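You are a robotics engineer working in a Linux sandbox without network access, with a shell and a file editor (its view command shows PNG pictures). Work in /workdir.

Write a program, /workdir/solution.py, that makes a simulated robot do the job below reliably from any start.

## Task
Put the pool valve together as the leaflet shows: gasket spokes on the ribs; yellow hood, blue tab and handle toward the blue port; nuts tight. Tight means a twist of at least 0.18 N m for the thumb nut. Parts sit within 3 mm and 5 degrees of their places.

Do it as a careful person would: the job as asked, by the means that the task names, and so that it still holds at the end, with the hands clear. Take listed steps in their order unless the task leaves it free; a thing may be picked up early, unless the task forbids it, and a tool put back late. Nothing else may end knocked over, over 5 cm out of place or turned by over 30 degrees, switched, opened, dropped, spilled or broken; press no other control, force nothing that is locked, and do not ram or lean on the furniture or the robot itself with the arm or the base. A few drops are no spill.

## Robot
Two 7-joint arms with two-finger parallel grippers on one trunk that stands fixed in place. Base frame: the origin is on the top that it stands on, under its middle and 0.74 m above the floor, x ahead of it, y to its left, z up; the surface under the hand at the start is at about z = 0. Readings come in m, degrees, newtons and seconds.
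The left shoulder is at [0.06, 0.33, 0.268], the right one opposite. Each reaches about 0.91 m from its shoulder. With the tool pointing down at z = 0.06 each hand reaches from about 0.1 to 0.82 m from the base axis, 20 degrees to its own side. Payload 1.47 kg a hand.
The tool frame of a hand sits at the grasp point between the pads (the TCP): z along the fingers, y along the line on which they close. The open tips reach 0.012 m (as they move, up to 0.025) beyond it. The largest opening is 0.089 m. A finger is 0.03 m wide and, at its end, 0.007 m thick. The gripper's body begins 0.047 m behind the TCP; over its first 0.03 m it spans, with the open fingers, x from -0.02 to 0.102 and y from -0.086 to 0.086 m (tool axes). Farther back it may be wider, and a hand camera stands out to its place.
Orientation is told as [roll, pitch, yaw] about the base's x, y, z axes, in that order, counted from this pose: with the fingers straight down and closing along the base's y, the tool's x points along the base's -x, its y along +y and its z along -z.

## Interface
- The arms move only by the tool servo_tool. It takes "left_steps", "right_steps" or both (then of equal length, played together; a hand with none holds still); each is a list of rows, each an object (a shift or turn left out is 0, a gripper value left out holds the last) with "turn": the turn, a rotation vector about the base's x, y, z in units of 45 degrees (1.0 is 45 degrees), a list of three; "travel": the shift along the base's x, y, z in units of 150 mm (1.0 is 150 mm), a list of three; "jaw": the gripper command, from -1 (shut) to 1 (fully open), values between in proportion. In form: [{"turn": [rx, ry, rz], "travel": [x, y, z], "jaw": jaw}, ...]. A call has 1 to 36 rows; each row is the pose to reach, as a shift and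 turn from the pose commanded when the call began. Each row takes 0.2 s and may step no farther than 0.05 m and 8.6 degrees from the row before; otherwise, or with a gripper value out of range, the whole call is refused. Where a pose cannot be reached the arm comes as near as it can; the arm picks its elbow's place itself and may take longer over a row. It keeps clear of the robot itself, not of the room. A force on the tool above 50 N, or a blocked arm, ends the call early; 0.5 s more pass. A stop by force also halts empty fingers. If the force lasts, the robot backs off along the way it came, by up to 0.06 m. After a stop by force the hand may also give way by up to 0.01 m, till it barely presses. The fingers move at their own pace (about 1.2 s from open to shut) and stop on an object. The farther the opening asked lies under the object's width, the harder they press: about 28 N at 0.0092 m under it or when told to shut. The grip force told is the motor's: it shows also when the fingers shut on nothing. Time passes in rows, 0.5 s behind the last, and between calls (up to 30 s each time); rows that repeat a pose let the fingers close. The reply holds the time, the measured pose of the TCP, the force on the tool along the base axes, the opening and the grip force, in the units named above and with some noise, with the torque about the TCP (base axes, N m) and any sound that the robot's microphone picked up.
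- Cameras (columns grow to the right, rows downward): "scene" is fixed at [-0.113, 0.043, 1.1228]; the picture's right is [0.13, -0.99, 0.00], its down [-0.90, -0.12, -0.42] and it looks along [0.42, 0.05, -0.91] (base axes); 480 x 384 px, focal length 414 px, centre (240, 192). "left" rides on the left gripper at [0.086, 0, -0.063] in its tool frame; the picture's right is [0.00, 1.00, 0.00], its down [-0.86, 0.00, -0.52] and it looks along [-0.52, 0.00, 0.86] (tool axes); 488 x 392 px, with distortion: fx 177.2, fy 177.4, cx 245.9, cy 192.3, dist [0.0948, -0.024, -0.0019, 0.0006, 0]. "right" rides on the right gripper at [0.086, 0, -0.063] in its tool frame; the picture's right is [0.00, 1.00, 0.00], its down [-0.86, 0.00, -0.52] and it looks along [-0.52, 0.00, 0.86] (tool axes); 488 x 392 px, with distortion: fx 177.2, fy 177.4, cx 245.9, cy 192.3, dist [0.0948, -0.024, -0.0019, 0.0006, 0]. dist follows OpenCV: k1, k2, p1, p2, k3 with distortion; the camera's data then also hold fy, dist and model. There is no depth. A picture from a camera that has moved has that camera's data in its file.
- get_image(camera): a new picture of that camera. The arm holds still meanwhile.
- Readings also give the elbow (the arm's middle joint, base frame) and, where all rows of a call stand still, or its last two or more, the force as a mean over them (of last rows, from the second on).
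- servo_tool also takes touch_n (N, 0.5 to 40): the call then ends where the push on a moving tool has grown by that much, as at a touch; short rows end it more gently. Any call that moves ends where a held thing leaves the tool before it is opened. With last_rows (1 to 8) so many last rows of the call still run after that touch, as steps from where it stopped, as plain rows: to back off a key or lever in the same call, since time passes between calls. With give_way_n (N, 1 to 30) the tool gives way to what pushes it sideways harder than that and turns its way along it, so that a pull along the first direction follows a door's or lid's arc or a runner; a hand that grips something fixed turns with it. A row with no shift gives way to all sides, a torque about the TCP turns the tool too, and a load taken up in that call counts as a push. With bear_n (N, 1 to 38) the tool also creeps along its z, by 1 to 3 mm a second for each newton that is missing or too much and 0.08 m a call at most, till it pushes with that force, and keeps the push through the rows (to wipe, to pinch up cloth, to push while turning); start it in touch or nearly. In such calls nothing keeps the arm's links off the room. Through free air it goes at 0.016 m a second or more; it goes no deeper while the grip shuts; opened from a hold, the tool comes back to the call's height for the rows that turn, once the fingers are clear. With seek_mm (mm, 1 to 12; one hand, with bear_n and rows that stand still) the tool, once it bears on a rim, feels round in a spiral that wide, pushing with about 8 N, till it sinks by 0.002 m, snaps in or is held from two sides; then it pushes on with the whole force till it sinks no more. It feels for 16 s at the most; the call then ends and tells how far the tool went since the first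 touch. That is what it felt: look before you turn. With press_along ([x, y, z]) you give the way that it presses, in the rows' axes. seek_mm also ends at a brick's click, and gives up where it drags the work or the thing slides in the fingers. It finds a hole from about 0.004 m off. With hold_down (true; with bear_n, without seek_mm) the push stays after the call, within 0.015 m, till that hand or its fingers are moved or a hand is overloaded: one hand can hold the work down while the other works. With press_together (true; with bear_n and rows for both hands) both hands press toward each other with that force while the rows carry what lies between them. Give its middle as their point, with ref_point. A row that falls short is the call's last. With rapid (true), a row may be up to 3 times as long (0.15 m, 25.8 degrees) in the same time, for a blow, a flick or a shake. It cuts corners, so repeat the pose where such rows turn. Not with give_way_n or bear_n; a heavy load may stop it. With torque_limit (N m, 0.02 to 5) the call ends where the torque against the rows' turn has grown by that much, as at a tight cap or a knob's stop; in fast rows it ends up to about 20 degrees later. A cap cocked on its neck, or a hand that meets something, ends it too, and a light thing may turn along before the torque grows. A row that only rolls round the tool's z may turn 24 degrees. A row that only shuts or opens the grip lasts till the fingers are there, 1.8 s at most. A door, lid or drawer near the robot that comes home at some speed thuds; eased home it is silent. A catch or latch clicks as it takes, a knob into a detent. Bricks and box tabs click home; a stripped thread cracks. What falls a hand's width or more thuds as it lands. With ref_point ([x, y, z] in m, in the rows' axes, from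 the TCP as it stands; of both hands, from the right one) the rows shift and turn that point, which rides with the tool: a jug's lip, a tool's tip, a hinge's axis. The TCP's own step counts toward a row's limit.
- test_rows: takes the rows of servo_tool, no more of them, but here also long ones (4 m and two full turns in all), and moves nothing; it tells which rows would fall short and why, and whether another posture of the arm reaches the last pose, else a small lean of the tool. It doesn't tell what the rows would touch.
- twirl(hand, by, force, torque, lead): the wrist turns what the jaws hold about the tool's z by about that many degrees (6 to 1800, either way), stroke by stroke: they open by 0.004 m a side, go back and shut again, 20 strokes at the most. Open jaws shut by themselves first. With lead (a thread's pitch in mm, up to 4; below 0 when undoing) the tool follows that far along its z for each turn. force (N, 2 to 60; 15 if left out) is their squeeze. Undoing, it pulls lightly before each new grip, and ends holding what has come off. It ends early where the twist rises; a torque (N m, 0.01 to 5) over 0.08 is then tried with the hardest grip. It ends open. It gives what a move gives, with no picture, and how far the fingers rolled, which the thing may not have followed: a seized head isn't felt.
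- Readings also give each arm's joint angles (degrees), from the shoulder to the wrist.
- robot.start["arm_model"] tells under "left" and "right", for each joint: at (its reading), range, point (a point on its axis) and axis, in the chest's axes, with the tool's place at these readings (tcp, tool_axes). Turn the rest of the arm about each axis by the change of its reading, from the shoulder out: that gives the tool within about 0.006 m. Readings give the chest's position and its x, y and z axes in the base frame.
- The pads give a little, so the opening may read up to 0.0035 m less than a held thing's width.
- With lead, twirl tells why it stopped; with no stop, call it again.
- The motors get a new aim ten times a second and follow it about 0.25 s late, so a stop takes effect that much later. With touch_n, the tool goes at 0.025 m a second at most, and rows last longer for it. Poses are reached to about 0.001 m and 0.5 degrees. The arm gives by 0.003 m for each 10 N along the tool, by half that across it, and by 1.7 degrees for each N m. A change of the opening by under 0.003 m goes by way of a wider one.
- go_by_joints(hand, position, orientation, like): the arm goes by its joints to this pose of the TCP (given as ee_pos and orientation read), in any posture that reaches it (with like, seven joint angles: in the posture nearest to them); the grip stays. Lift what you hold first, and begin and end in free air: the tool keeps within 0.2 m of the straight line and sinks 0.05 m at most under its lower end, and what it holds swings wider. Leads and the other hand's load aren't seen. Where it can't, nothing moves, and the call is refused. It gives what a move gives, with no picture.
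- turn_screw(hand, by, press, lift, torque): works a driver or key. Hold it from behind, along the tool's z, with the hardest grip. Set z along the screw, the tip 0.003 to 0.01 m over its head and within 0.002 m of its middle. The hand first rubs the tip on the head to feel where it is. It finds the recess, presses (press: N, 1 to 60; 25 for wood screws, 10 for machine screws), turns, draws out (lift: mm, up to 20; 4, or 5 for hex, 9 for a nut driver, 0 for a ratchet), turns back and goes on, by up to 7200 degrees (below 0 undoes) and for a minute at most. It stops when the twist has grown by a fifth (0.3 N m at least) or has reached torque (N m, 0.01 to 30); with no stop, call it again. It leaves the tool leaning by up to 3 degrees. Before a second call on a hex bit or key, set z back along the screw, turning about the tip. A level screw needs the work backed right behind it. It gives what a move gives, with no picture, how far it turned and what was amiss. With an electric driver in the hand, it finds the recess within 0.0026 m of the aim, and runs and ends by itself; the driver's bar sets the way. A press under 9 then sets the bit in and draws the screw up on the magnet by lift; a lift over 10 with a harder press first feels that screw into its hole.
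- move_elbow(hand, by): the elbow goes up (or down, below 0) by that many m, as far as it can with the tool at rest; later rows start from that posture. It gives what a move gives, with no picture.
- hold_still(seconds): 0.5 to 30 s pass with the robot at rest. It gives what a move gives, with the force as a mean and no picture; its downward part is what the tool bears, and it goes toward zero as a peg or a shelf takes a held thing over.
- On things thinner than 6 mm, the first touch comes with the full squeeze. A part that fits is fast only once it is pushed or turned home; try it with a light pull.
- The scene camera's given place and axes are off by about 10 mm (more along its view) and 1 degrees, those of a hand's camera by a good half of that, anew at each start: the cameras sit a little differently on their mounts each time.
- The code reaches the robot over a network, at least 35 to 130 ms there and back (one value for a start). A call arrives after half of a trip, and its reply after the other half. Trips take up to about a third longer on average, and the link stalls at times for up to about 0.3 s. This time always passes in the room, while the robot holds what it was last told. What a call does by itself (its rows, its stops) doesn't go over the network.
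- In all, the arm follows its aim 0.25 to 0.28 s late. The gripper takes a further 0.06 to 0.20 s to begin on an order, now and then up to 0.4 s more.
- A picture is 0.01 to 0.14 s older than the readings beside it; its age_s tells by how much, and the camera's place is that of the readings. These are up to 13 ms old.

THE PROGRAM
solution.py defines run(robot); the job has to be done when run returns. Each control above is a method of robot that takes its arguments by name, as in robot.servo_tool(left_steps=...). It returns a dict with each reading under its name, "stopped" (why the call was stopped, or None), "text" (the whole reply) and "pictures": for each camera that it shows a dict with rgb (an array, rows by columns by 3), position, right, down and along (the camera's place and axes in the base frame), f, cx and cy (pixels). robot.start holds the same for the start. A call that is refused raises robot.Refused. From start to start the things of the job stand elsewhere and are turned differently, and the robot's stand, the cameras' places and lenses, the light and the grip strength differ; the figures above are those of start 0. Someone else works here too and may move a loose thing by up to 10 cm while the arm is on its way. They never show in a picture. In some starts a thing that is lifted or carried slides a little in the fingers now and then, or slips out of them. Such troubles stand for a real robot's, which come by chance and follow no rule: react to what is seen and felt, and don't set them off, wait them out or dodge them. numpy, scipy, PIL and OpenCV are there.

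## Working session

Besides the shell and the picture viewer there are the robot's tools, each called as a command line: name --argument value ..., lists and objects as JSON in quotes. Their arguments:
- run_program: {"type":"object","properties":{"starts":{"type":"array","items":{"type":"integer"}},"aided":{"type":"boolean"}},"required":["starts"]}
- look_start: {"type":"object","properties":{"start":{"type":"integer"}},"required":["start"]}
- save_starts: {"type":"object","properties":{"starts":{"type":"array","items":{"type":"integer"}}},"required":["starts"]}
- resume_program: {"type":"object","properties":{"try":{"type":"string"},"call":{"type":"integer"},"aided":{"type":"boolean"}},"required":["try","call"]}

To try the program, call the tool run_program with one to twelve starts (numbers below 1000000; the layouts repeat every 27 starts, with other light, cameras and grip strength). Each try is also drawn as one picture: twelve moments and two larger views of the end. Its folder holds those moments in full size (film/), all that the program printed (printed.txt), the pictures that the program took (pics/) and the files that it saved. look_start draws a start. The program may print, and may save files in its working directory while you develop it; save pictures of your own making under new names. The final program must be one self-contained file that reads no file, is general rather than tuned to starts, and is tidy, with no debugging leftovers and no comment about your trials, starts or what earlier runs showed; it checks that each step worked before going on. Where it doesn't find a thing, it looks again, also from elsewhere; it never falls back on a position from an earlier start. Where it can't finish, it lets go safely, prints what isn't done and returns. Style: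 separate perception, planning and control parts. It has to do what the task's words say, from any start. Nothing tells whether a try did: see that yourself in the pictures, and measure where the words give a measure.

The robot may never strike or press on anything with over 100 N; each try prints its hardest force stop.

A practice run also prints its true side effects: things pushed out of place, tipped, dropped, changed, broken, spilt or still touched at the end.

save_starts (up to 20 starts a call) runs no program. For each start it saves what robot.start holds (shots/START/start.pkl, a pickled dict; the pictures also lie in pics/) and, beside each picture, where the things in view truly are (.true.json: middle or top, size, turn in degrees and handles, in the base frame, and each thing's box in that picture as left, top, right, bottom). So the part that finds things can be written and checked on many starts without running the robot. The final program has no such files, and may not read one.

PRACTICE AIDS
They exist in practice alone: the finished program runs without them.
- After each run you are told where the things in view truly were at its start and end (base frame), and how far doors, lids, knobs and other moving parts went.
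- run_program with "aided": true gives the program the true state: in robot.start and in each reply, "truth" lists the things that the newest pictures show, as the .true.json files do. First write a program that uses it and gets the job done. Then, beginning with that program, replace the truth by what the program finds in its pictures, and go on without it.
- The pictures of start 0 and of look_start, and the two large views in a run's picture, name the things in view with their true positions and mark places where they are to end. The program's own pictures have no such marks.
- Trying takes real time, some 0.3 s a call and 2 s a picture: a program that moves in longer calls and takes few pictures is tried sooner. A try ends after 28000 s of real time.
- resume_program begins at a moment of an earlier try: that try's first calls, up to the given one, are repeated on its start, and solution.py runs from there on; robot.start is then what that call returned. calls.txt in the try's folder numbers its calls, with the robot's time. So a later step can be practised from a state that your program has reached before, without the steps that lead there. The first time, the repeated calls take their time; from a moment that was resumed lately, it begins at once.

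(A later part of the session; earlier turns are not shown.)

View /tmp/a.png

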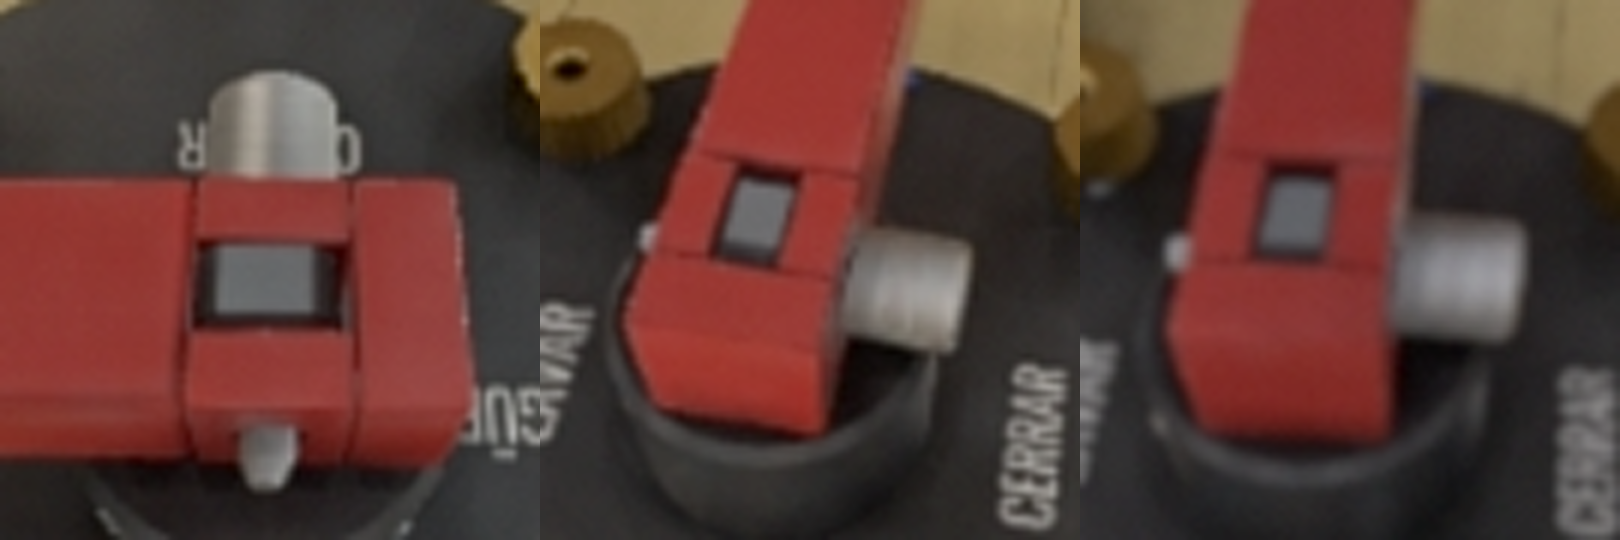

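```bash
cd /workdir; wc -l src/*.py dev/devtail.py; cat src/a_geometry.py src/f_reach.py
```

```text
   217 src/a_geometry.py
   124 src/b_models.py
   209 src/c_view.py
   227 src/d_search.py
   136 src/e_scene.py
   186 src/f_reach.py
   278 src/g_plan.py
   117 src/h_arm.py
   202 src/i_workplace.py
   305 src/j_job.py
    89 dev/devtail.py
  2090 total
import re
from functools import cached_property, lru_cache, partial

import cv2
import numpy as np
from scipy.linalg import block_diag
from scipy.ndimage import maximum_filter
from scipy.spatial import ConvexHull
from scipy.spatial.transform import Rotation, Slerp

# ======================================================================================
# Geometry: poses and solids
# ======================================================================================

MM = 0.001
X, Y, Z = np.eye(3)


def unit(v):
    return v / np.maximum(np.linalg.norm(v, axis=-1, keepdims=True), 1e-12)


def rotation(axis, degrees):
    return Rotation.from_rotvec(unit(np.asarray(axis, float)) * np.radians(degrees)).as_matrix()


def turn_between(a, b):
    """Rotation vector in degrees that takes the orientation a to b."""
    return Rotation.from_matrix(b @ a.T).as_rotvec(degrees=True)


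def angle_between(a, b):
    return np.degrees(np.arctan2(np.linalg.norm(np.cross(a, b)), np.dot(a, b)))


def wrap(degrees, period=360.0):
    return (degrees + period / 2) % period - period / 2


class Pose:
    """A rigid placement; `a @ b` chains two, and `a(points)` maps points."""

    def __init__(self, p=(0, 0, 0), R=np.eye(3)):
        self.p, self.R = np.array(p, float), np.array(R, float)

    def __matmul__(self, other):
        return Pose(self(other.p), self.R @ other.R)

    def __call__(self, points):
        return np.asarray(points) @ self.R.T + self.p

    @property
    def inv(self):
        return Pose(-self.R.T @ self.p, self.R.T)

    @property
    def yaw(self):
        return np.degrees(np.arctan2(self.R[1, 0], self.R[0, 0]))

    @property
    def tilt(self):
        return angle_between(self.R[:, 2], Z)

    def apart(self, other):
        """How far another pose is from this one, in m and degrees."""
        return np.linalg.norm(other.p - self.p), np.linalg.norm(turn_between(self.R, other.R))

    def shifted(self, by):
        return Pose(self.p + by, self.R)

    def turned(self, R, about=None):
        about = self.p if about is None else about
        return Pose(about + R @ (self.p - about), R @ self.R)

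    def nudged(self, step):
        """Shifted by step[:3] and turned about its own origin by step[3:] (radians)."""
        return Pose(self.p + step[:3], Rotation.from_rotvec(step[3:]).as_matrix() @ self.R)


def upright(x, y, z=0.0, yaw=0.0):
    return Pose((x, y, z), rotation(Z, yaw))


class Solid:
    """A convex piece of a shape, given in mm; a colour of None cuts it away."""

    def __init__(self, corners, colour, lines=None, barrel=None):
        self.corners, self.colour, self.barrel = np.asarray(corners, float) * MM, colour, barrel
        hull = ConvexHull(self.corners)
        keep = np.unique(hull.equations.round(6), axis=0, return_index=True)[1]
        self.planes = hull.equations[keep]
        self.lines = self.creases(hull) if lines is None else lines

    def creases(self, hull):
        lines = []
        for i, face in enumerate(hull.simplices):
            for j in hull.neighbors[i]:
                if j > i and hull.equations[i, :3] @ hull.equations[j, :3] < 0.97:
                    a, b = self.corners[np.intersect1d(face, hull.simplices[j])]
                    count = max(2, int(np.linalg.norm(b - a) / (2.5 * MM)))
                    along = (np.arange(count)[:, None] + 0.5) / count
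                    lines.append((a + along * (b - a), np.tile(unit(b - a), (count, 1))))
        return lines


def block(x, y, z, colour, yaw=0.0):
    return Solid(np.array([(a, b, c) for a in x for b in y for c in z]) @ rotation(Z, yaw).T, colour)


def prism(outline, z, colour):
    return Solid([(a, b, c) for a, b in outline for c in z], colour)


def barrel(radius, z, colour, at=(0, 0, 0), axis=Z):
    """A cylinder, or with two radii a cone, from z[0] to z[1] along an axis through `at`."""
    radii, at, axis = np.broadcast_to(radius, 2), np.asarray(at, float), np.asarray(axis, float)
    u = unit(np.cross(axis, Z if abs(axis[2]) < 0.9 else Y))

    def ring(count):
        a = np.linspace(0, 2 * np.pi, count, endpoint=False)[:, None]
        return np.cos(a) * u + np.sin(a) * np.cross(axis, u)

    sides = 12 if radii.max() < 6 else 24 if radii.max() < 30 else 48
    grow = 1 / np.cos(np.pi / sides) if colour is None else 1
    corners = [at + h * axis + r * grow * ring(sides) for r, h in zip(radii, z)]
    rim = ring(sides * 2)
    lines = [((at + h * axis + r * rim) * MM, np.cross(axis, rim)) for r, h in zip(radii, z)]
    ends = [(at + h * axis) * MM for h in z]
    return Solid(np.vstack(corners), colour, lines, (ends, radii * MM, axis))


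class Shape:
    """Solids added and cut away in order, with the edges that a camera can see on them."""

    def __init__(self, *solids):
        self.solids = solids
        self.planes = np.vstack([s.planes for s in solids]).astype(np.float32)
        sizes = [len(s.planes) for s in solids]
        self.firsts = np.cumsum([0] + sizes[:-1])
        self.filled = np.array([s.colour is not None for s in solids])
        self.inward = np.repeat(np.where(self.filled, 1, -1), sizes).astype(np.float32)
        self.corners = np.vstack([s.corners for s in solids if s.colour])
        self.middle = (self.corners.min(0) + self.corners.max(0)) / 2
        self.radius = np.linalg.norm(self.corners - self.middle, axis=1).max()
        self.small = self.radius < 0.03

    def distance(self, points):
        """A lower bound of the distance to the surface, negative inside."""
        heights = self.planes[:, :3] @ np.asarray(points, np.float32).T + self.planes[:, 3:]
        result = np.full(len(points), np.inf)
        for first, solid in zip(self.firsts, self.solids):
            d = heights[first:first + len(solid.planes)].max(0)
            result = np.minimum(result, d) if solid.colour else np.maximum(result, -d)
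        return result

    def cast(self, eye, rays, shrink=0.0):
        """Per ray the multiple of it at which it first meets the shape, and the solid met."""
        height = (self.planes[:, :3] @ eye + self.planes[:, 3] + shrink * self.inward).astype(np.float32)
        slope = np.asarray(rays, np.float32) @ self.planes[:, :3].T
        slope[slope == 0] = 1e-12
        cross = -height / slope
        enter = np.maximum.reduceat(np.where(slope < 0, cross, -1e9), self.firsts, axis=1)
        leave = np.minimum.reduceat(np.where(slope > 0, cross, 1e9), self.firsts, axis=1)
        probe = np.where(self.filled, enter, leave) + 1e-5
        owner = np.full(probe.shape, -1)
        for k in range(len(self.solids)):
            within = (enter[:, k, None] < probe) & (probe < leave[:, k, None])
            owner[within] = k if self.filled[k] else -1
        probe[(owner < 0) | (probe < 0)] = np.inf
        rows, first = np.arange(len(probe)), probe.argmin(1)
        return probe[rows, first], np.where(np.isfinite(probe[rows, first]), owner[rows, first], -1)

    def is_crease(self, points, tangents):
        side = unit(np.cross(tangents, (0.31, 0.53, 0.79)))
        a = np.linspace(0, 2 * np.pi, 24, endpoint=False)[:, None, None]
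        around = points + 0.9 * MM * (np.cos(a) * side + np.sin(a) * np.cross(tangents, side))
        filled = (self.distance(around.reshape(-1, 3)) < 0).reshape(24, -1).mean(0)
        return (filled > 0.04) & (filled < 0.41) | (filled > 0.66) & (filled < 0.88)

    @cached_property
    def edges(self):
        points, tangents = (np.vstack(v) for v in zip(*[l for s in self.solids for l in s.lines]))
        keep = self.is_crease(points, tangents)
        return points[keep], tangents[keep]

    @cached_property
    def inner(self):
        """Some points spread through the material."""
        points = np.random.default_rng(0).uniform(self.corners.min(0), self.corners.max(0), (3000, 3))
        return points[self.distance(points) < 0][:150]

    def outline(self, eye):
        """Points and tangents of the creases and of the barrels' sides as seen from `eye`."""
        sides = [line for s in self.solids if s.barrel and s.colour for line in barrel_sides(*s.barrel, eye)]
        if not sides:
            return self.edges
        points, tangents = (np.vstack(v) for v in zip(*sides))
        keep = np.abs(self.distance(points)) < 0.4 * MM
        return np.vstack([self.edges[0], points[keep]]), np.vstack([self.edges[1], tangents[keep]])


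def barrel_sides(ends, radii, axis, eye):
    """The two lines along which a barrel's wall turns away from the eye."""
    length = np.linalg.norm(ends[1] - ends[0])
    up = (eye - ends[0]) @ axis
    out = eye - ends[0] - up * axis
    cosine = (radii[0] + (radii[1] - radii[0]) * up / length) / max(np.linalg.norm(out), 1e-9)
    count = int(length / (2 * MM))
    if abs(cosine) >= 1 or count < 2:
        return []
    along, lines = (np.arange(count)[:, None] + 0.5) / count, []
    for sign in (1, -1):
        radial = cosine * unit(out) + sign * np.sqrt(1 - cosine ** 2) * np.cross(axis, unit(out))
        a, b = ends[0] + radii[0] * radial, ends[1] + radii[1] * radial
        lines.append((a + along * (b - a), np.tile(unit(b - a), (count, 1))))
    return lines


# ======================================================================================
# Planning: where the arms can go, and by which way
# ======================================================================================


def stack(poses):
    return np.array([pose.p for pose in poses]), np.array([pose.R for pose in poses])


def facing(place, yaw, pitch=0.0):
    """A tool pose with the camera looking toward `yaw`; a positive pitch makes it look more steeply down."""
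    return Pose(place, rotation(Z, yaw) @ rotation(Y, pitch) @ DOWN)


def aimed_at(target, distance, yaw, pitch=0.0):
    """The tool pose that has a target in the middle of the picture."""
    tool = facing((0, 0, 0), yaw, pitch)
    return tool.shifted(target - (tool @ CAMERA)(distance * Z))


def drawn_back(tool, by):
    return tool.shifted(-by * tool.R[:, 2])


class Linkage:
    """The joints of one arm."""

    def __init__(self, model, chest):
        self.zero, self.range = np.array(model["at"]), np.array(model["range"])
        self.points, self.axes = chest(model["point"]), unit(np.array(model["axis"]) @ chest.R.T)
        self.tool, self.shoulder = chest @ Pose(model["tcp"], np.array(model["tool_axes"]).T), self.points[0]

    def forward(self, joints):
        """For rows of joint angles the tool's places and axes, and each joint's place and axis."""
        turns = np.radians(joints - self.zero)[..., None] * self.axes
        turns = Rotation.from_rotvec(turns.reshape(-1, 3)).as_matrix().reshape(-1, 7, 3, 3)
        R, p, points, axes = np.tile(np.eye(3), (len(turns), 1, 1)), 0, [], []
        for i in range(7):
            points.append(R @ self.points[i] + p)
            axes.append(R @ self.axes[i])
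            R = R @ turns[:, i]
            p = points[-1] - R @ self.points[i]
        return R @ self.tool.p + p, R @ self.tool.R, np.stack(points, 1), np.stack(axes, 1)

    def solve(self, poses):
        """Joint angles with the elbow up for tool poses, and how many degrees they leave to a limit."""
        p, R = stack(poses)
        out = p - 0.2 * R[:, :, 2] - self.shoulder
        heading = np.degrees(np.arctan2(out[:, 1], out[:, 0]))
        joints = np.tile([0.0, 0, 0, 110, 0, 70, 0], (len(p), 1))
        joints[:, 0] = heading * np.sign(self.axes[0, 2])
        _, near, _, axes = self.forward(joints)
        joints[:, 6] = np.einsum("ni,ni->n", Rotation.from_matrix(R @ near.transpose(0, 2, 1)).as_rotvec(True), axes[:, 6])
        for _ in range(40):
            at, near, points, axes = self.forward(joints)
            error = np.c_[p - at, 0.2 * Rotation.from_matrix(R @ near.transpose(0, 2, 1)).as_rotvec()]
            jacobian = np.concatenate([np.cross(axes, at[:, None] - points), 0.2 * axes], 2)
            upright_elbow = -0.3 * np.radians(joints) * (0, 0, 1, 0, 0.2, 0, 0)
            rest = error - np.einsum("nji,nj->ni", jacobian, upright_elbow)
            gram = jacobian.transpose(0, 2, 1) @ jacobian + 1e-5 * np.eye(6)
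            step = np.degrees(upright_elbow + (jacobian @ np.linalg.solve(gram, rest[..., None]))[..., 0])
            joints = joints + step * 20 / np.maximum(np.abs(step).max(1, keepdims=True), 20)
            joints[:, 6] = wrap(joints[:, 6])
            joints[:, :6] = np.clip(joints[:, :6], *self.range[:6].T)
            if np.abs(step).max() < 0.1:
                break
        room = np.minimum(joints - self.range[:, 0], self.range[:, 1] - joints).min(1)
        return joints, np.where(np.linalg.norm(error, axis=1) < MM, room, -1)

    def posture_gap(self, first, second):
        """How unlike two postures at one tool pose are; above 1 the elbow or the wrist is wound otherwise."""
        elbows = self.forward(np.array([first, second]))[2][:, 3]
        return max(np.linalg.norm(elbows[0] - elbows[1]) / 0.1, np.abs(first - second)[4:].max() / 45)

    def balls(self, joints):
        """Centres and radii of balls that cover the wrist, the forearm and the elbow."""
        points = self.forward(joints)[2]
        elbow, wrist, flange = points[:, 3], points[:, 5], points[:, 6]
        centres = [flange, (flange + wrist) / 2] + [wrist + share * (elbow - wrist) for share in (0, 0.25, 0.5, 0.75, 1)]
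        return np.stack(centres, 1), np.array([45, 62, 55, 55, 55, 60, 70]) * MM

    def clearances(self, joints, obstacles):
        """Per posture the arm's least distance to the table and to the obstacles other than its own base."""
        centres, radii = self.balls(joints)
        foreign = [(shape, pose) for shape, pose in obstacles if np.linalg.norm((pose.p - self.shoulder)[:2]) > 0.01]
        return np.minimum(clearances(centres, radii, foreign), (centres[..., 2] - radii).min(1) - RESTS_TOP)


@lru_cache(maxsize=None)
def hand_balls(gap):
    """Centres in the tool frame and radii of balls that cover the gripper and its camera."""
    inner, tip, balls = gap / 2 / MM, tip_reach(gap) / MM, []
    for s in (-1, 1):
        balls += [(x, s * (inner + y), tip - z, 0) for x in (-15, -7.5, 0, 7.5, 15) for y in (0, 7.5) for z in (0, 8, 20, 34)]
        balls += [(x, s * (inner + 12.5), tip - z, 0) for x in (-9, 0, 9) for z in (9, 24)]
        balls += [(x, s * (inner + 11), tip - 46, 8) for x in (-8, 8)]
        balls += [(0, s * (inner + 19), tip - 53, 10), (0, s * (inner + 26), tip - 61, 10), (0, s * (inner / 2 + 30), -65, 14)]
    balls += [(0, y, -69, 22) for y in (-30, -15, 0, 15, 30)] + [(0, 0, z, 48) for z in (-110, -145, -180)]
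    balls += [(86, 0, -65, 21), (65, 0, -92, 14), (-35, 0, -100, 26)]
    balls = np.array(balls) * MM
    return balls[:, :3], balls[:, 3]


class Cloud:
    """An obstacle made of balls."""

    def __init__(self, centres, radii):
        self.centres, self.radii = centres, radii
        self.corners = np.vstack([centres - radii[:, None], centres + radii[:, None]])

    def distance(self, points):
        return (np.linalg.norm(points[:, None] - self.centres, axis=2) - self.radii).min(1)


def arm_cloud(linkage, joints, tool, gap):
    """The room that a hand and its arm take up."""
    (hand, hand_radii), (arm, arm_radii) = hand_balls(round(gap, 3)), linkage.balls(joints[None])
    return Cloud(np.vstack([tool(hand), arm[0]]), np.r_[hand_radii, arm_radii]), Pose()


def clearances(centres, radii, obstacles, enough=0.04):
    """Per row of balls the least distance to the (shape, pose) obstacles, counted up to `enough`."""
    result = np.full(centres.shape[:2], enough)
    radii = np.broadcast_to(radii, result.shape)
    for shape, pose in obstacles:
        local = pose.inv(centres)
        box = np.maximum(local - shape.corners.max(0), shape.corners.min(0) - local).max(2)
        near = box - radii < enough
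        if near.any():
            distance = np.maximum(shape.distance(local[near]), box[near])
            result[near] = np.minimum(result[near], distance - radii[near])
    return result.min(1)


def carried(poses, points):
    """Tool-frame points at each of the tool poses."""
    p, R = stack(poses)
    return points @ R.transpose(0, 2, 1) + p[:, None]


def hand_clearances(poses, gap, obstacles):
    centres, radii = hand_balls(round(gap, 3))
    return clearances(carried(poses, centres), radii, obstacles)


def hand_heights(poses, gap):
    centres, radii = hand_balls(round(gap, 3))
    return (carried(poses, centres)[..., 2] - radii).min(1)


def strains(linkage, poses, obstacles):
    """Per tool pose a cost that grows toward the arm's limits, and is infinite where the arm cannot be."""
    joints, room = linkage.solve(poses)
    free = linkage.clearances(joints, obstacles)
    cost = ramp(room, 45, 5) + ramp(free, 0.04, 0.01) + 0.5 * ramp(joints[:, 3], 70, 30) + 0.001 * np.abs(joints[:, 6])
    return np.where((room > 5) & (free > 0.01), cost, np.inf)


def swing(linkage, start, goal, gap, load, obstacles, floor):
    """A way between two tool poses: up, round by the joints as low over the floor as is safe, and down.

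    `load` holds tool-frame points of what is carried. Gives the poses on the way and the
    joint angles at the two ends of the swing, or None if there is no safe way.
    """
    centres, radii = hand_balls(round(gap, 3))
    centres, radii = np.vstack([centres, load]), np.r_[radii, np.zeros(len(load))]
    shares, best = np.linspace(0, 1, 25), (-np.inf, None)
    for height in np.arange(min(start.p[2], goal.p[2]), max(start.p[2], goal.p[2], 0.42) + 0.01, 0.02):
        ends = [pose.shifted(Z * max(0, height - pose.p[2])) for pose in (start, goal)]
        joints, room = linkage.solve(ends)
        between = joints[0] + shares[:, None] * (joints[1] - joints[0])
        p, R = linkage.forward(between)[:2]
        p[:, 2] = ends[0].p[2] + shares * (ends[1].p[2] - ends[0].p[2])
        way = [ends[0]] + [Pose(*pose) for pose in zip(p[1:-1], R[1:-1])] + [ends[1]]
        points = carried(way, centres)
        free = np.minimum.reduce([clearances(points, radii, obstacles), linkage.clearances(between, obstacles),
                                  (points[..., 2] - radii).min(1) - floor])
        from_ends = np.linalg.norm(points - points[[0, -1], None], axis=3).max(2)
        wanted = np.minimum(0.025, (free[[0, -1], None] - 0.002 + 0.1 * from_ends).min(0))
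        spare = (free - wanted).min()
        if spare > best[0] and room[1] >= 0 and free[-1] > 0 and (free > np.minimum(wanted, 0.006) - 0.002).all():
            best = spare, (way + [goal], joints)
            if spare >= 0:
                break
    return best[1]
```

```bash
cd /workdir; cat src/g_plan.py
```

```text
# ======================================================================================
# Planning: how to hold each part, and where it goes
# ======================================================================================

HOVER = 0.07
THREAD_LENGTH = 0.0065
STANCES = {"rotor": [rotation(X, 16)], "handle": [ON_SIDE, ON_SIDE.T, rotation(Y, -22)], "pin": [ON_SIDE], "nut": [FLAT, ON_SIDE]}
AROUND = [(np.array([*polar(1, turn), 0]), np.array([*polar(1, turn + 90), 0])) for turn in range(0, 180, 15)]


class Grip:
    """A way to hold a thing: the tool's pose in the thing's frame, and the width between the pads.

    It still holds if the fingers come to a stop up to `spare` short of that pose. A grip that is
    only planned asks for more `clearance` round the hand than one that has been taken.
    """

    def __init__(self, tool, point, width, opening, spare=0.0, cost=0.0, clearance=0.8 * MM):
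        self.tool, self.point, self.width, self.opening = tool, point, width, opening
        self.spare, self.cost, self.clearance = spare, cost, clearance


def pinches(point, closing, down, width, play, depth, leans=(0,), rise=15.0, cost=0.0):
    """Grips round a point (mm), with the camera on either side and the tool leaning about the closing line.

    The pads' lowest corner passes the point by `depth`; at the point their edge lies at most `rise` higher.
    """
    grips = []
    for y in (closing, -closing):
        for lean in leans:
            z = rotation(y, lean) @ down
            x, sine, cosine = np.cross(y, z), np.sin(np.radians(abs(lean))), np.cos(np.radians(lean))
            along = min(15.0, rise / max(sine, 1e-6))
            edge = np.add(point, (depth - along * sine) * down) + (15 - along) * np.sign(lean) * x
            place = edge * MM - tip_reach(width * MM) * z
            grips.append(Grip(Pose(place, np.c_[x, y, z]), np.multiply(point, MM), width * MM, (width + play) * MM,
                              max(2.5, 0.7 * min(depth, 8)) * MM, cost + abs(lean) / 30))
    return grips


def round_pinches(height, width, play, depth, leans, rise=15.0, cost=0.0):
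    return [grip for _, closing in AROUND
            for grip in pinches((0, 0, height), closing, -Z, width, play, depth, leans, rise, cost)]


def slanted_pinches(height, width):
    """Grips that serve a short cylinder both when it stands and when it lies."""
    return [grip for out, closing in AROUND[::6] for side in (-1, 1) for end in (-1, 1)
            for grip in pinches((0, 0, height), closing, unit(side * out + end * Z), width, 14, 0.5, cost=2.0)]


def over_cheeks(down):
    """Grips on the back of the pin's head, which lean so that the pads pass over the cheeks of its cradle."""
    grips = pinches((0, 0, -16), np.cross(Z, down), down, 16, 5, 6.3, (-18, 18))
    return [grip for grip in grips if grip.tool.R[2, 2] > 0]


@lru_cache(maxsize=None)
def grips_for(name, raised):
    """The grips for a kind of thing; `raised` tells that it lies on a wooden rest."""
    few, many = (0, -15, 15), (0, -15, 15, -28, 28)
    if name == "gasket":
        return [grip for turn in range(0, 360, 60) for grip in pinches(
            (*polar(30, turn), 4), np.array([*polar(1, turn + 90), 0]), -Z, 7.1, 7.5, 2.7, few)]
    if name == "rotor":
        return pinches((0, 0, 79), Y, -Z, 7.6, 24, 9, many) + round_pinches(50, 17.8, 20, 14, (0, -20, 20, -40, 40), cost=1.0)
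    if name == "washer":
        return round_pinches(3, 34, 16, 1.8, many, rise=1.8)
    if name == "spring":
        return round_pinches(12, 30, 16, 6, many, rise=5) + slanted_pinches(12, 30)
    if name == "cover":
        return round_pinches(26, 52, 22, 13, many)
    if name == "nut":
        return round_pinches(11.5, 25.2, 16, 7, many, rise=5) + slanted_pinches(11.5, 25.2) + [
            grip for _, closing in AROUND[::6] for grip in pinches((0, 0, 11.5), closing, Z, 25.2, 14, 4.3, (-45, 45), 4.3)]
    if name == "handle":
        return [grip for x, cost in ((-4, 0), (32, 0.6)) for grip in pinches((x, 0, 12), Y, -Z, 25.2, 17, 8, many, cost=cost)] + [
            grip for x, z, width, cost in ((33, 12, 22.8, 0), (95, 17, 17.2, 0.6)) for side in (-Y, Y)
            for grip in pinches((x, 0, z), Z, side, width, 18, 8, many, cost=cost)]
    return [grip for down in (X, Y, -X, -Y) for grip in over_cheeks(down) + (
        [] if raised else pinches((0, 0, -16), np.cross(Z, down), down, 16, 12, 4.5))]


class Seat:
    """Where a part belongs on the valve, and the way along which it gets there from `run` m before.

    The hand brings it to within `short` m of there, and something else does the rest.
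    """

    def __init__(self, name, pose, run, way=-Z, short=0.0):
        self.kind, self.pose, self.way, self.back = KINDS[name], pose, way, -way * (run - short)
        self.part, self.turns = None, 0
        self.goals = [pose.shifted(-way * short) @ upright(0, 0, 0, turn) for turn in range(0, 360, self.kind.period or 15)]

    def miss(self, pose):
        """By how many m and degrees a part at this pose is off the seat; a small part's play counts less."""
        local = self.pose.inv @ pose
        twist = abs(wrap(local.yaw, self.kind.period)) if self.kind.period else 0.0
        if self.kind.shape.small:
            return np.linalg.norm(local.p * (0.6, 0.6, 1.2)), 0.6 * local.tilt
        return np.linalg.norm(local.p), np.hypot(local.tilt, twist)

    def fits(self, pose, most_shift=0.004, most_turn=4.0):
        shift, turn = self.miss(pose)
        return shift < most_shift and turn < most_turn

    def engages(self, pose):
        """Whether a part at this pose is somewhere on its way in."""
        off = pose.p - self.goals[0].p
        return np.linalg.norm(np.cross(off, self.way)) < 0.008 and (self.back - off) @ self.way < 0


def seats_on(body):
    """The leaflet's steps in their order; x of the body points to its blue port."""
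    def at(height, place=(0, 0)):
        return body @ Pose(np.array([place[0], place[1], height]) * MM)

    return [Seat("gasket", at(50), 0.044), Seat("rotor", at(60), 0.036), Seat("washer", at(78.3), 0.079, short=0.002),
            Seat("spring", at(84.3), 0.073), Seat("cover", at(85), 0.071),
            *[Seat("nut", at(93, stud), 0.02, short=THREAD_LENGTH) for stud in STUDS], Seat("handle", at(127), 0.03),
            Seat("pin", at(139.4, (0, -12.2)) @ Pose(R=rotation(X, -90)), 0.038, way=body.R @ Y)]


class Planner:
    """Rates one arm's poses among the obstacles; a cost is infinite where something cannot be done."""

    def __init__(self, linkage, obstacles, table):
        self.linkage, self.obstacles, self.table = linkage, obstacles, table

    def costs(self, tools, gap, backs, least=0.8 * MM):
        """Per tool pose the cost of being there and of backing away from it by its vector."""
        tools, backs = np.array(tools), np.broadcast_to(backs, (len(tools), 3))
        line = [[tool.shifted(share * back) for tool, back in zip(tools, backs)] for share in (0, 0.2, 0.5, 1)]
        free = np.min([hand_clearances(poses, gap, self.obstacles) for poses in line], axis=0)
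        lean = np.array([180 - tool.tilt for tool in tools])
        costs = np.where((free > least) & (hand_heights(tools, gap) > 0.5 * MM) & (lean < 65),
                         ramp(free, least + 0.007, least) + lean / 40, np.inf)
        fine = np.flatnonzero(np.isfinite(costs))
        if len(fine):
            ends = [poses[i] for poses in (line[0], line[-1]) for i in fine]
            costs[fine] += strains(self.linkage, ends, self.obstacles).reshape(2, -1).max(0)
        return costs

    def pick_costs(self, thing, grips):
        costs = np.array([grip.cost for grip in grips])
        for opening in {grip.opening for grip in grips}:
            group = [i for i, grip in enumerate(grips) if grip.opening == opening]
            tools = [thing.pose @ grips[i].tool for i in group]
            costs[group] += self.costs(tools, opening, [-HOVER * tool.R[:, 2] for tool in tools])
            points = carried(tools, hand_balls(round(opening, 3))[0])
            near_rest = ramp(self.table.from_rests(points), 0.012, 0.002) * (points[..., 2] < RESTS_TOP)
            costs[group] += near_rest.sum(1) / 8
            p, R = stack(tools)
            for miss in thing.misses:
                alike = ramp(np.abs(R[:, :, 1] @ miss.R[:, 1]), 0.75, 1) * ramp(R[:, :, 2] @ miss.R[:, 2], 0.9, 1)
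                costs[group] += 1.5 * alike * ramp(np.linalg.norm(p - miss.p, axis=1), 0.025, 0.005)
        return costs

    def best_placing(self, grip, goals, back):
        """The cost and the best of the goals for a thing that is held with this grip."""
        costs = self.costs([goal @ grip.tool for goal in goals], grip.opening, back, grip.clearance)
        return costs.min(), goals[costs.argmin()]

    def free_spots(self, kind, near, count=3):
        """Places on the bare table where a thing may be set down, roomy ones near a point first."""
        spots = table_grid(WORK_AREA, 0.03).reshape(-1, 3)
        reach = np.linalg.norm((spots - self.linkage.shoulder)[:, :2], axis=1)
        spots = spots[(reach > 0.25) & (reach < 0.55) & (self.table.inside(spots) > 0.12) & (spots[:, 0] > 0.15)]
        room = np.minimum(self.table.from_clutter(spots), clearances(spots[:, None] + 0.005 * Z, 0.0, self.obstacles, 0.2))
        room -= kind.shape.radius
        order = np.argsort(np.linalg.norm(spots - near, axis=1) + ramp(room, 0.06, 0.0))
        return spots[order][room[order] > 0.005][:count]

    def best_look(self, poses, gap=FULL_GAP):
        """The first of the poses that is easy to reach, else the easiest, else None."""
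        costs = self.costs(poses, gap, 0.02 * Z, least=0.012) - [(180 - pose.tilt) / 40 for pose in poses]
        return poses[(np.maximum(costs, 0.6) + 0.01 * np.arange(len(poses))).argmin()] if np.isfinite(costs.min()) else None


def grips_agree(first, second):
    """Whether two hands can hold a thing at once with these grips, and each can come and go."""
    if angle_between(first.tool.R[:, 2], second.tool.R[:, 2]) < 70:
        return False
    for staying, moving in ((first, second), (second, first)):
        centres, radii = hand_balls(round(staying.width + 0.006, 3))
        line = [drawn_back(moving.tool, by) for by in (0, 0.015, 0.04)]
        if hand_clearances(line, moving.opening, [(Cloud(centres, radii), staying.tool)]).min() < 0.005:
            return False
    return True


def best_meeting(giver, taker, given, taken, thing):
    """The cost and the pose of a thing at which two hands, leaning evenly, can both hold it."""
    level = Rotation.align_vectors([-Z], [unit(given.R[:, 2] + taken.R[:, 2])])[0].as_matrix()
    across, apart = level @ (taken.R[:, 2] - given.R[:, 2]), giver.linkage.shoulder - taker.linkage.shoulder
    square_on = np.degrees(np.arctan2(apart[1], apart[0]) - np.arctan2(across[1], across[0]))
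    poses = [Pose((x, y, z), rotation(Z, square_on + turn) @ level) for x in (0.3, 0.38, 0.46) for y in (-0.12, 0, 0.12)
             for z in (0.13, 0.21) for turn in (0, -25, 25)]
    costs = np.array([np.linalg.norm(pose.p - thing.middle) + 4 * pose.p[2] for pose in poses])
    for planner, holds in ((giver, given), (taker, taken)):
        tools = [pose @ holds for pose in poses]
        costs += planner.costs(tools, 0.045, [-HOVER * tool.R[:, 2] for tool in tools], least=0.025)
    costs[clearances(carried(poses, thing.kind.shape.corners), 0.0, giver.obstacles) < 0.02] = np.inf
    return costs.min(), poses[costs.argmin()]


class Leg:
    """Where a held thing goes next: onto its seat, into the other hand with the grip `taken`, or onto the table."""

    def __init__(self, cost, goal=None, seat=None, taken=None):
        self.cost, self.goal, self.seat, self.taken = cost, goal, seat, taken


def cheapest(legs):
    return min(legs, key=lambda leg: leg.cost, default=Leg(np.inf))


class Routes:
    """The ways for a thing to go, best first: straight to its seat, through the other hand, or by the table.

    `planners` has a planner for each of the two hands. Without a seat the thing is only put aside,
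    and one whose hold is in doubt goes by the table if it can.
    """

    def __init__(self, planners, thing, seat):
        self.planners, self.thing, self.seat = planners, thing, seat
        self.grips = grips_for(thing.kind.name, 0.013 < thing.middle[2] < RESTS_TOP)
        onward = [self.to_seat, self.to_other_hand] if seat else []
        aside = [partial(self.to_table, stance) for stance in STANCES.get(thing.kind.name, [FLAT])]
        self.ways = aside + onward if thing.doubts > 1 else onward + aside

    def to_seat(self, hand, grip):
        return Leg(*self.planners[hand].best_placing(grip, self.seat.goals, self.seat.back), seat=self.seat)

    def to_other_hand(self, hand, grip):
        other = next(other for other in self.planners if other is not hand)
        offers = sorted(((taken.cost + self.to_seat(other, taken).cost, taken) for taken in self.grips
                         if grips_agree(grip, taken)), key=lambda offer: offer[0])
        legs = []
        for onward, taken in offers[:3]:
            cost, meeting = best_meeting(self.planners[hand], self.planners[other], grip.tool, taken.tool, self.thing)
            legs.append(Leg(cost + onward, meeting, taken=taken))
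        return cheapest(legs)

    def to_table(self, stance, hand, grip):
        kind, planner = self.thing.kind, self.planners[hand]
        spins = [stance @ rotation(Z, spin) for spin in range(0, 360, 360 if kind.period else 90)]
        spin = min(spins, key=lambda R: (R @ grip.tool.R)[2, 2])
        rests = [resting(kind.shape, rotation(Z, yaw) @ spin) for yaw in range(0, 360, 30)]
        goals = [rest.shifted(spot) for spot in planner.free_spots(kind, self.thing.middle) for rest in rests]
        if not goals:
            return Leg(np.inf)
        drop = max(0.0, MM - hand_heights([goals[0] @ grip.tool], grip.opening)[0])
        cost, goal = planner.best_placing(grip, [goal.shifted(drop * Z) for goal in goals], HOVER * Z)
        return Leg(cost + drop / 0.005 if drop < 0.008 else np.inf, goal)

    def next_leg(self, hand, grip):
        """The best leg for a thing that is in hand, or None."""
        legs = (way(hand, grip) for way in self.ways)
        return next((leg for leg in legs if np.isfinite(leg.cost)), None)

    def best_pick(self, surcharges):
        """The hand and the grip with which the best way begins, or None."""
        picks = sorted(((cost + surcharges[hand], hand, grip) for hand, planner in self.planners.items()
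                        for cost, grip in zip(planner.pick_costs(self.thing, self.grips), self.grips)
                        if np.isfinite(cost)), key=lambda pick: pick[0])
        for way in self.ways:
            least, best = np.inf, None
            for cost, hand, grip in picks[:80]:
                if cost + 0.3 < least and (best is None or way != self.to_other_hand or cost < picks[0][0] + 0.7):
                    total = cost + way(hand, grip).cost
                    if total < least:
                        least, best = total, (hand, grip)
            if best:
                note("choose", self.thing.kind.name, self.thing.pose, getattr(way, "__name__", "table"), least, best[0].side, self.thing.pose @ best[1].tool)
                return best
        return None
```

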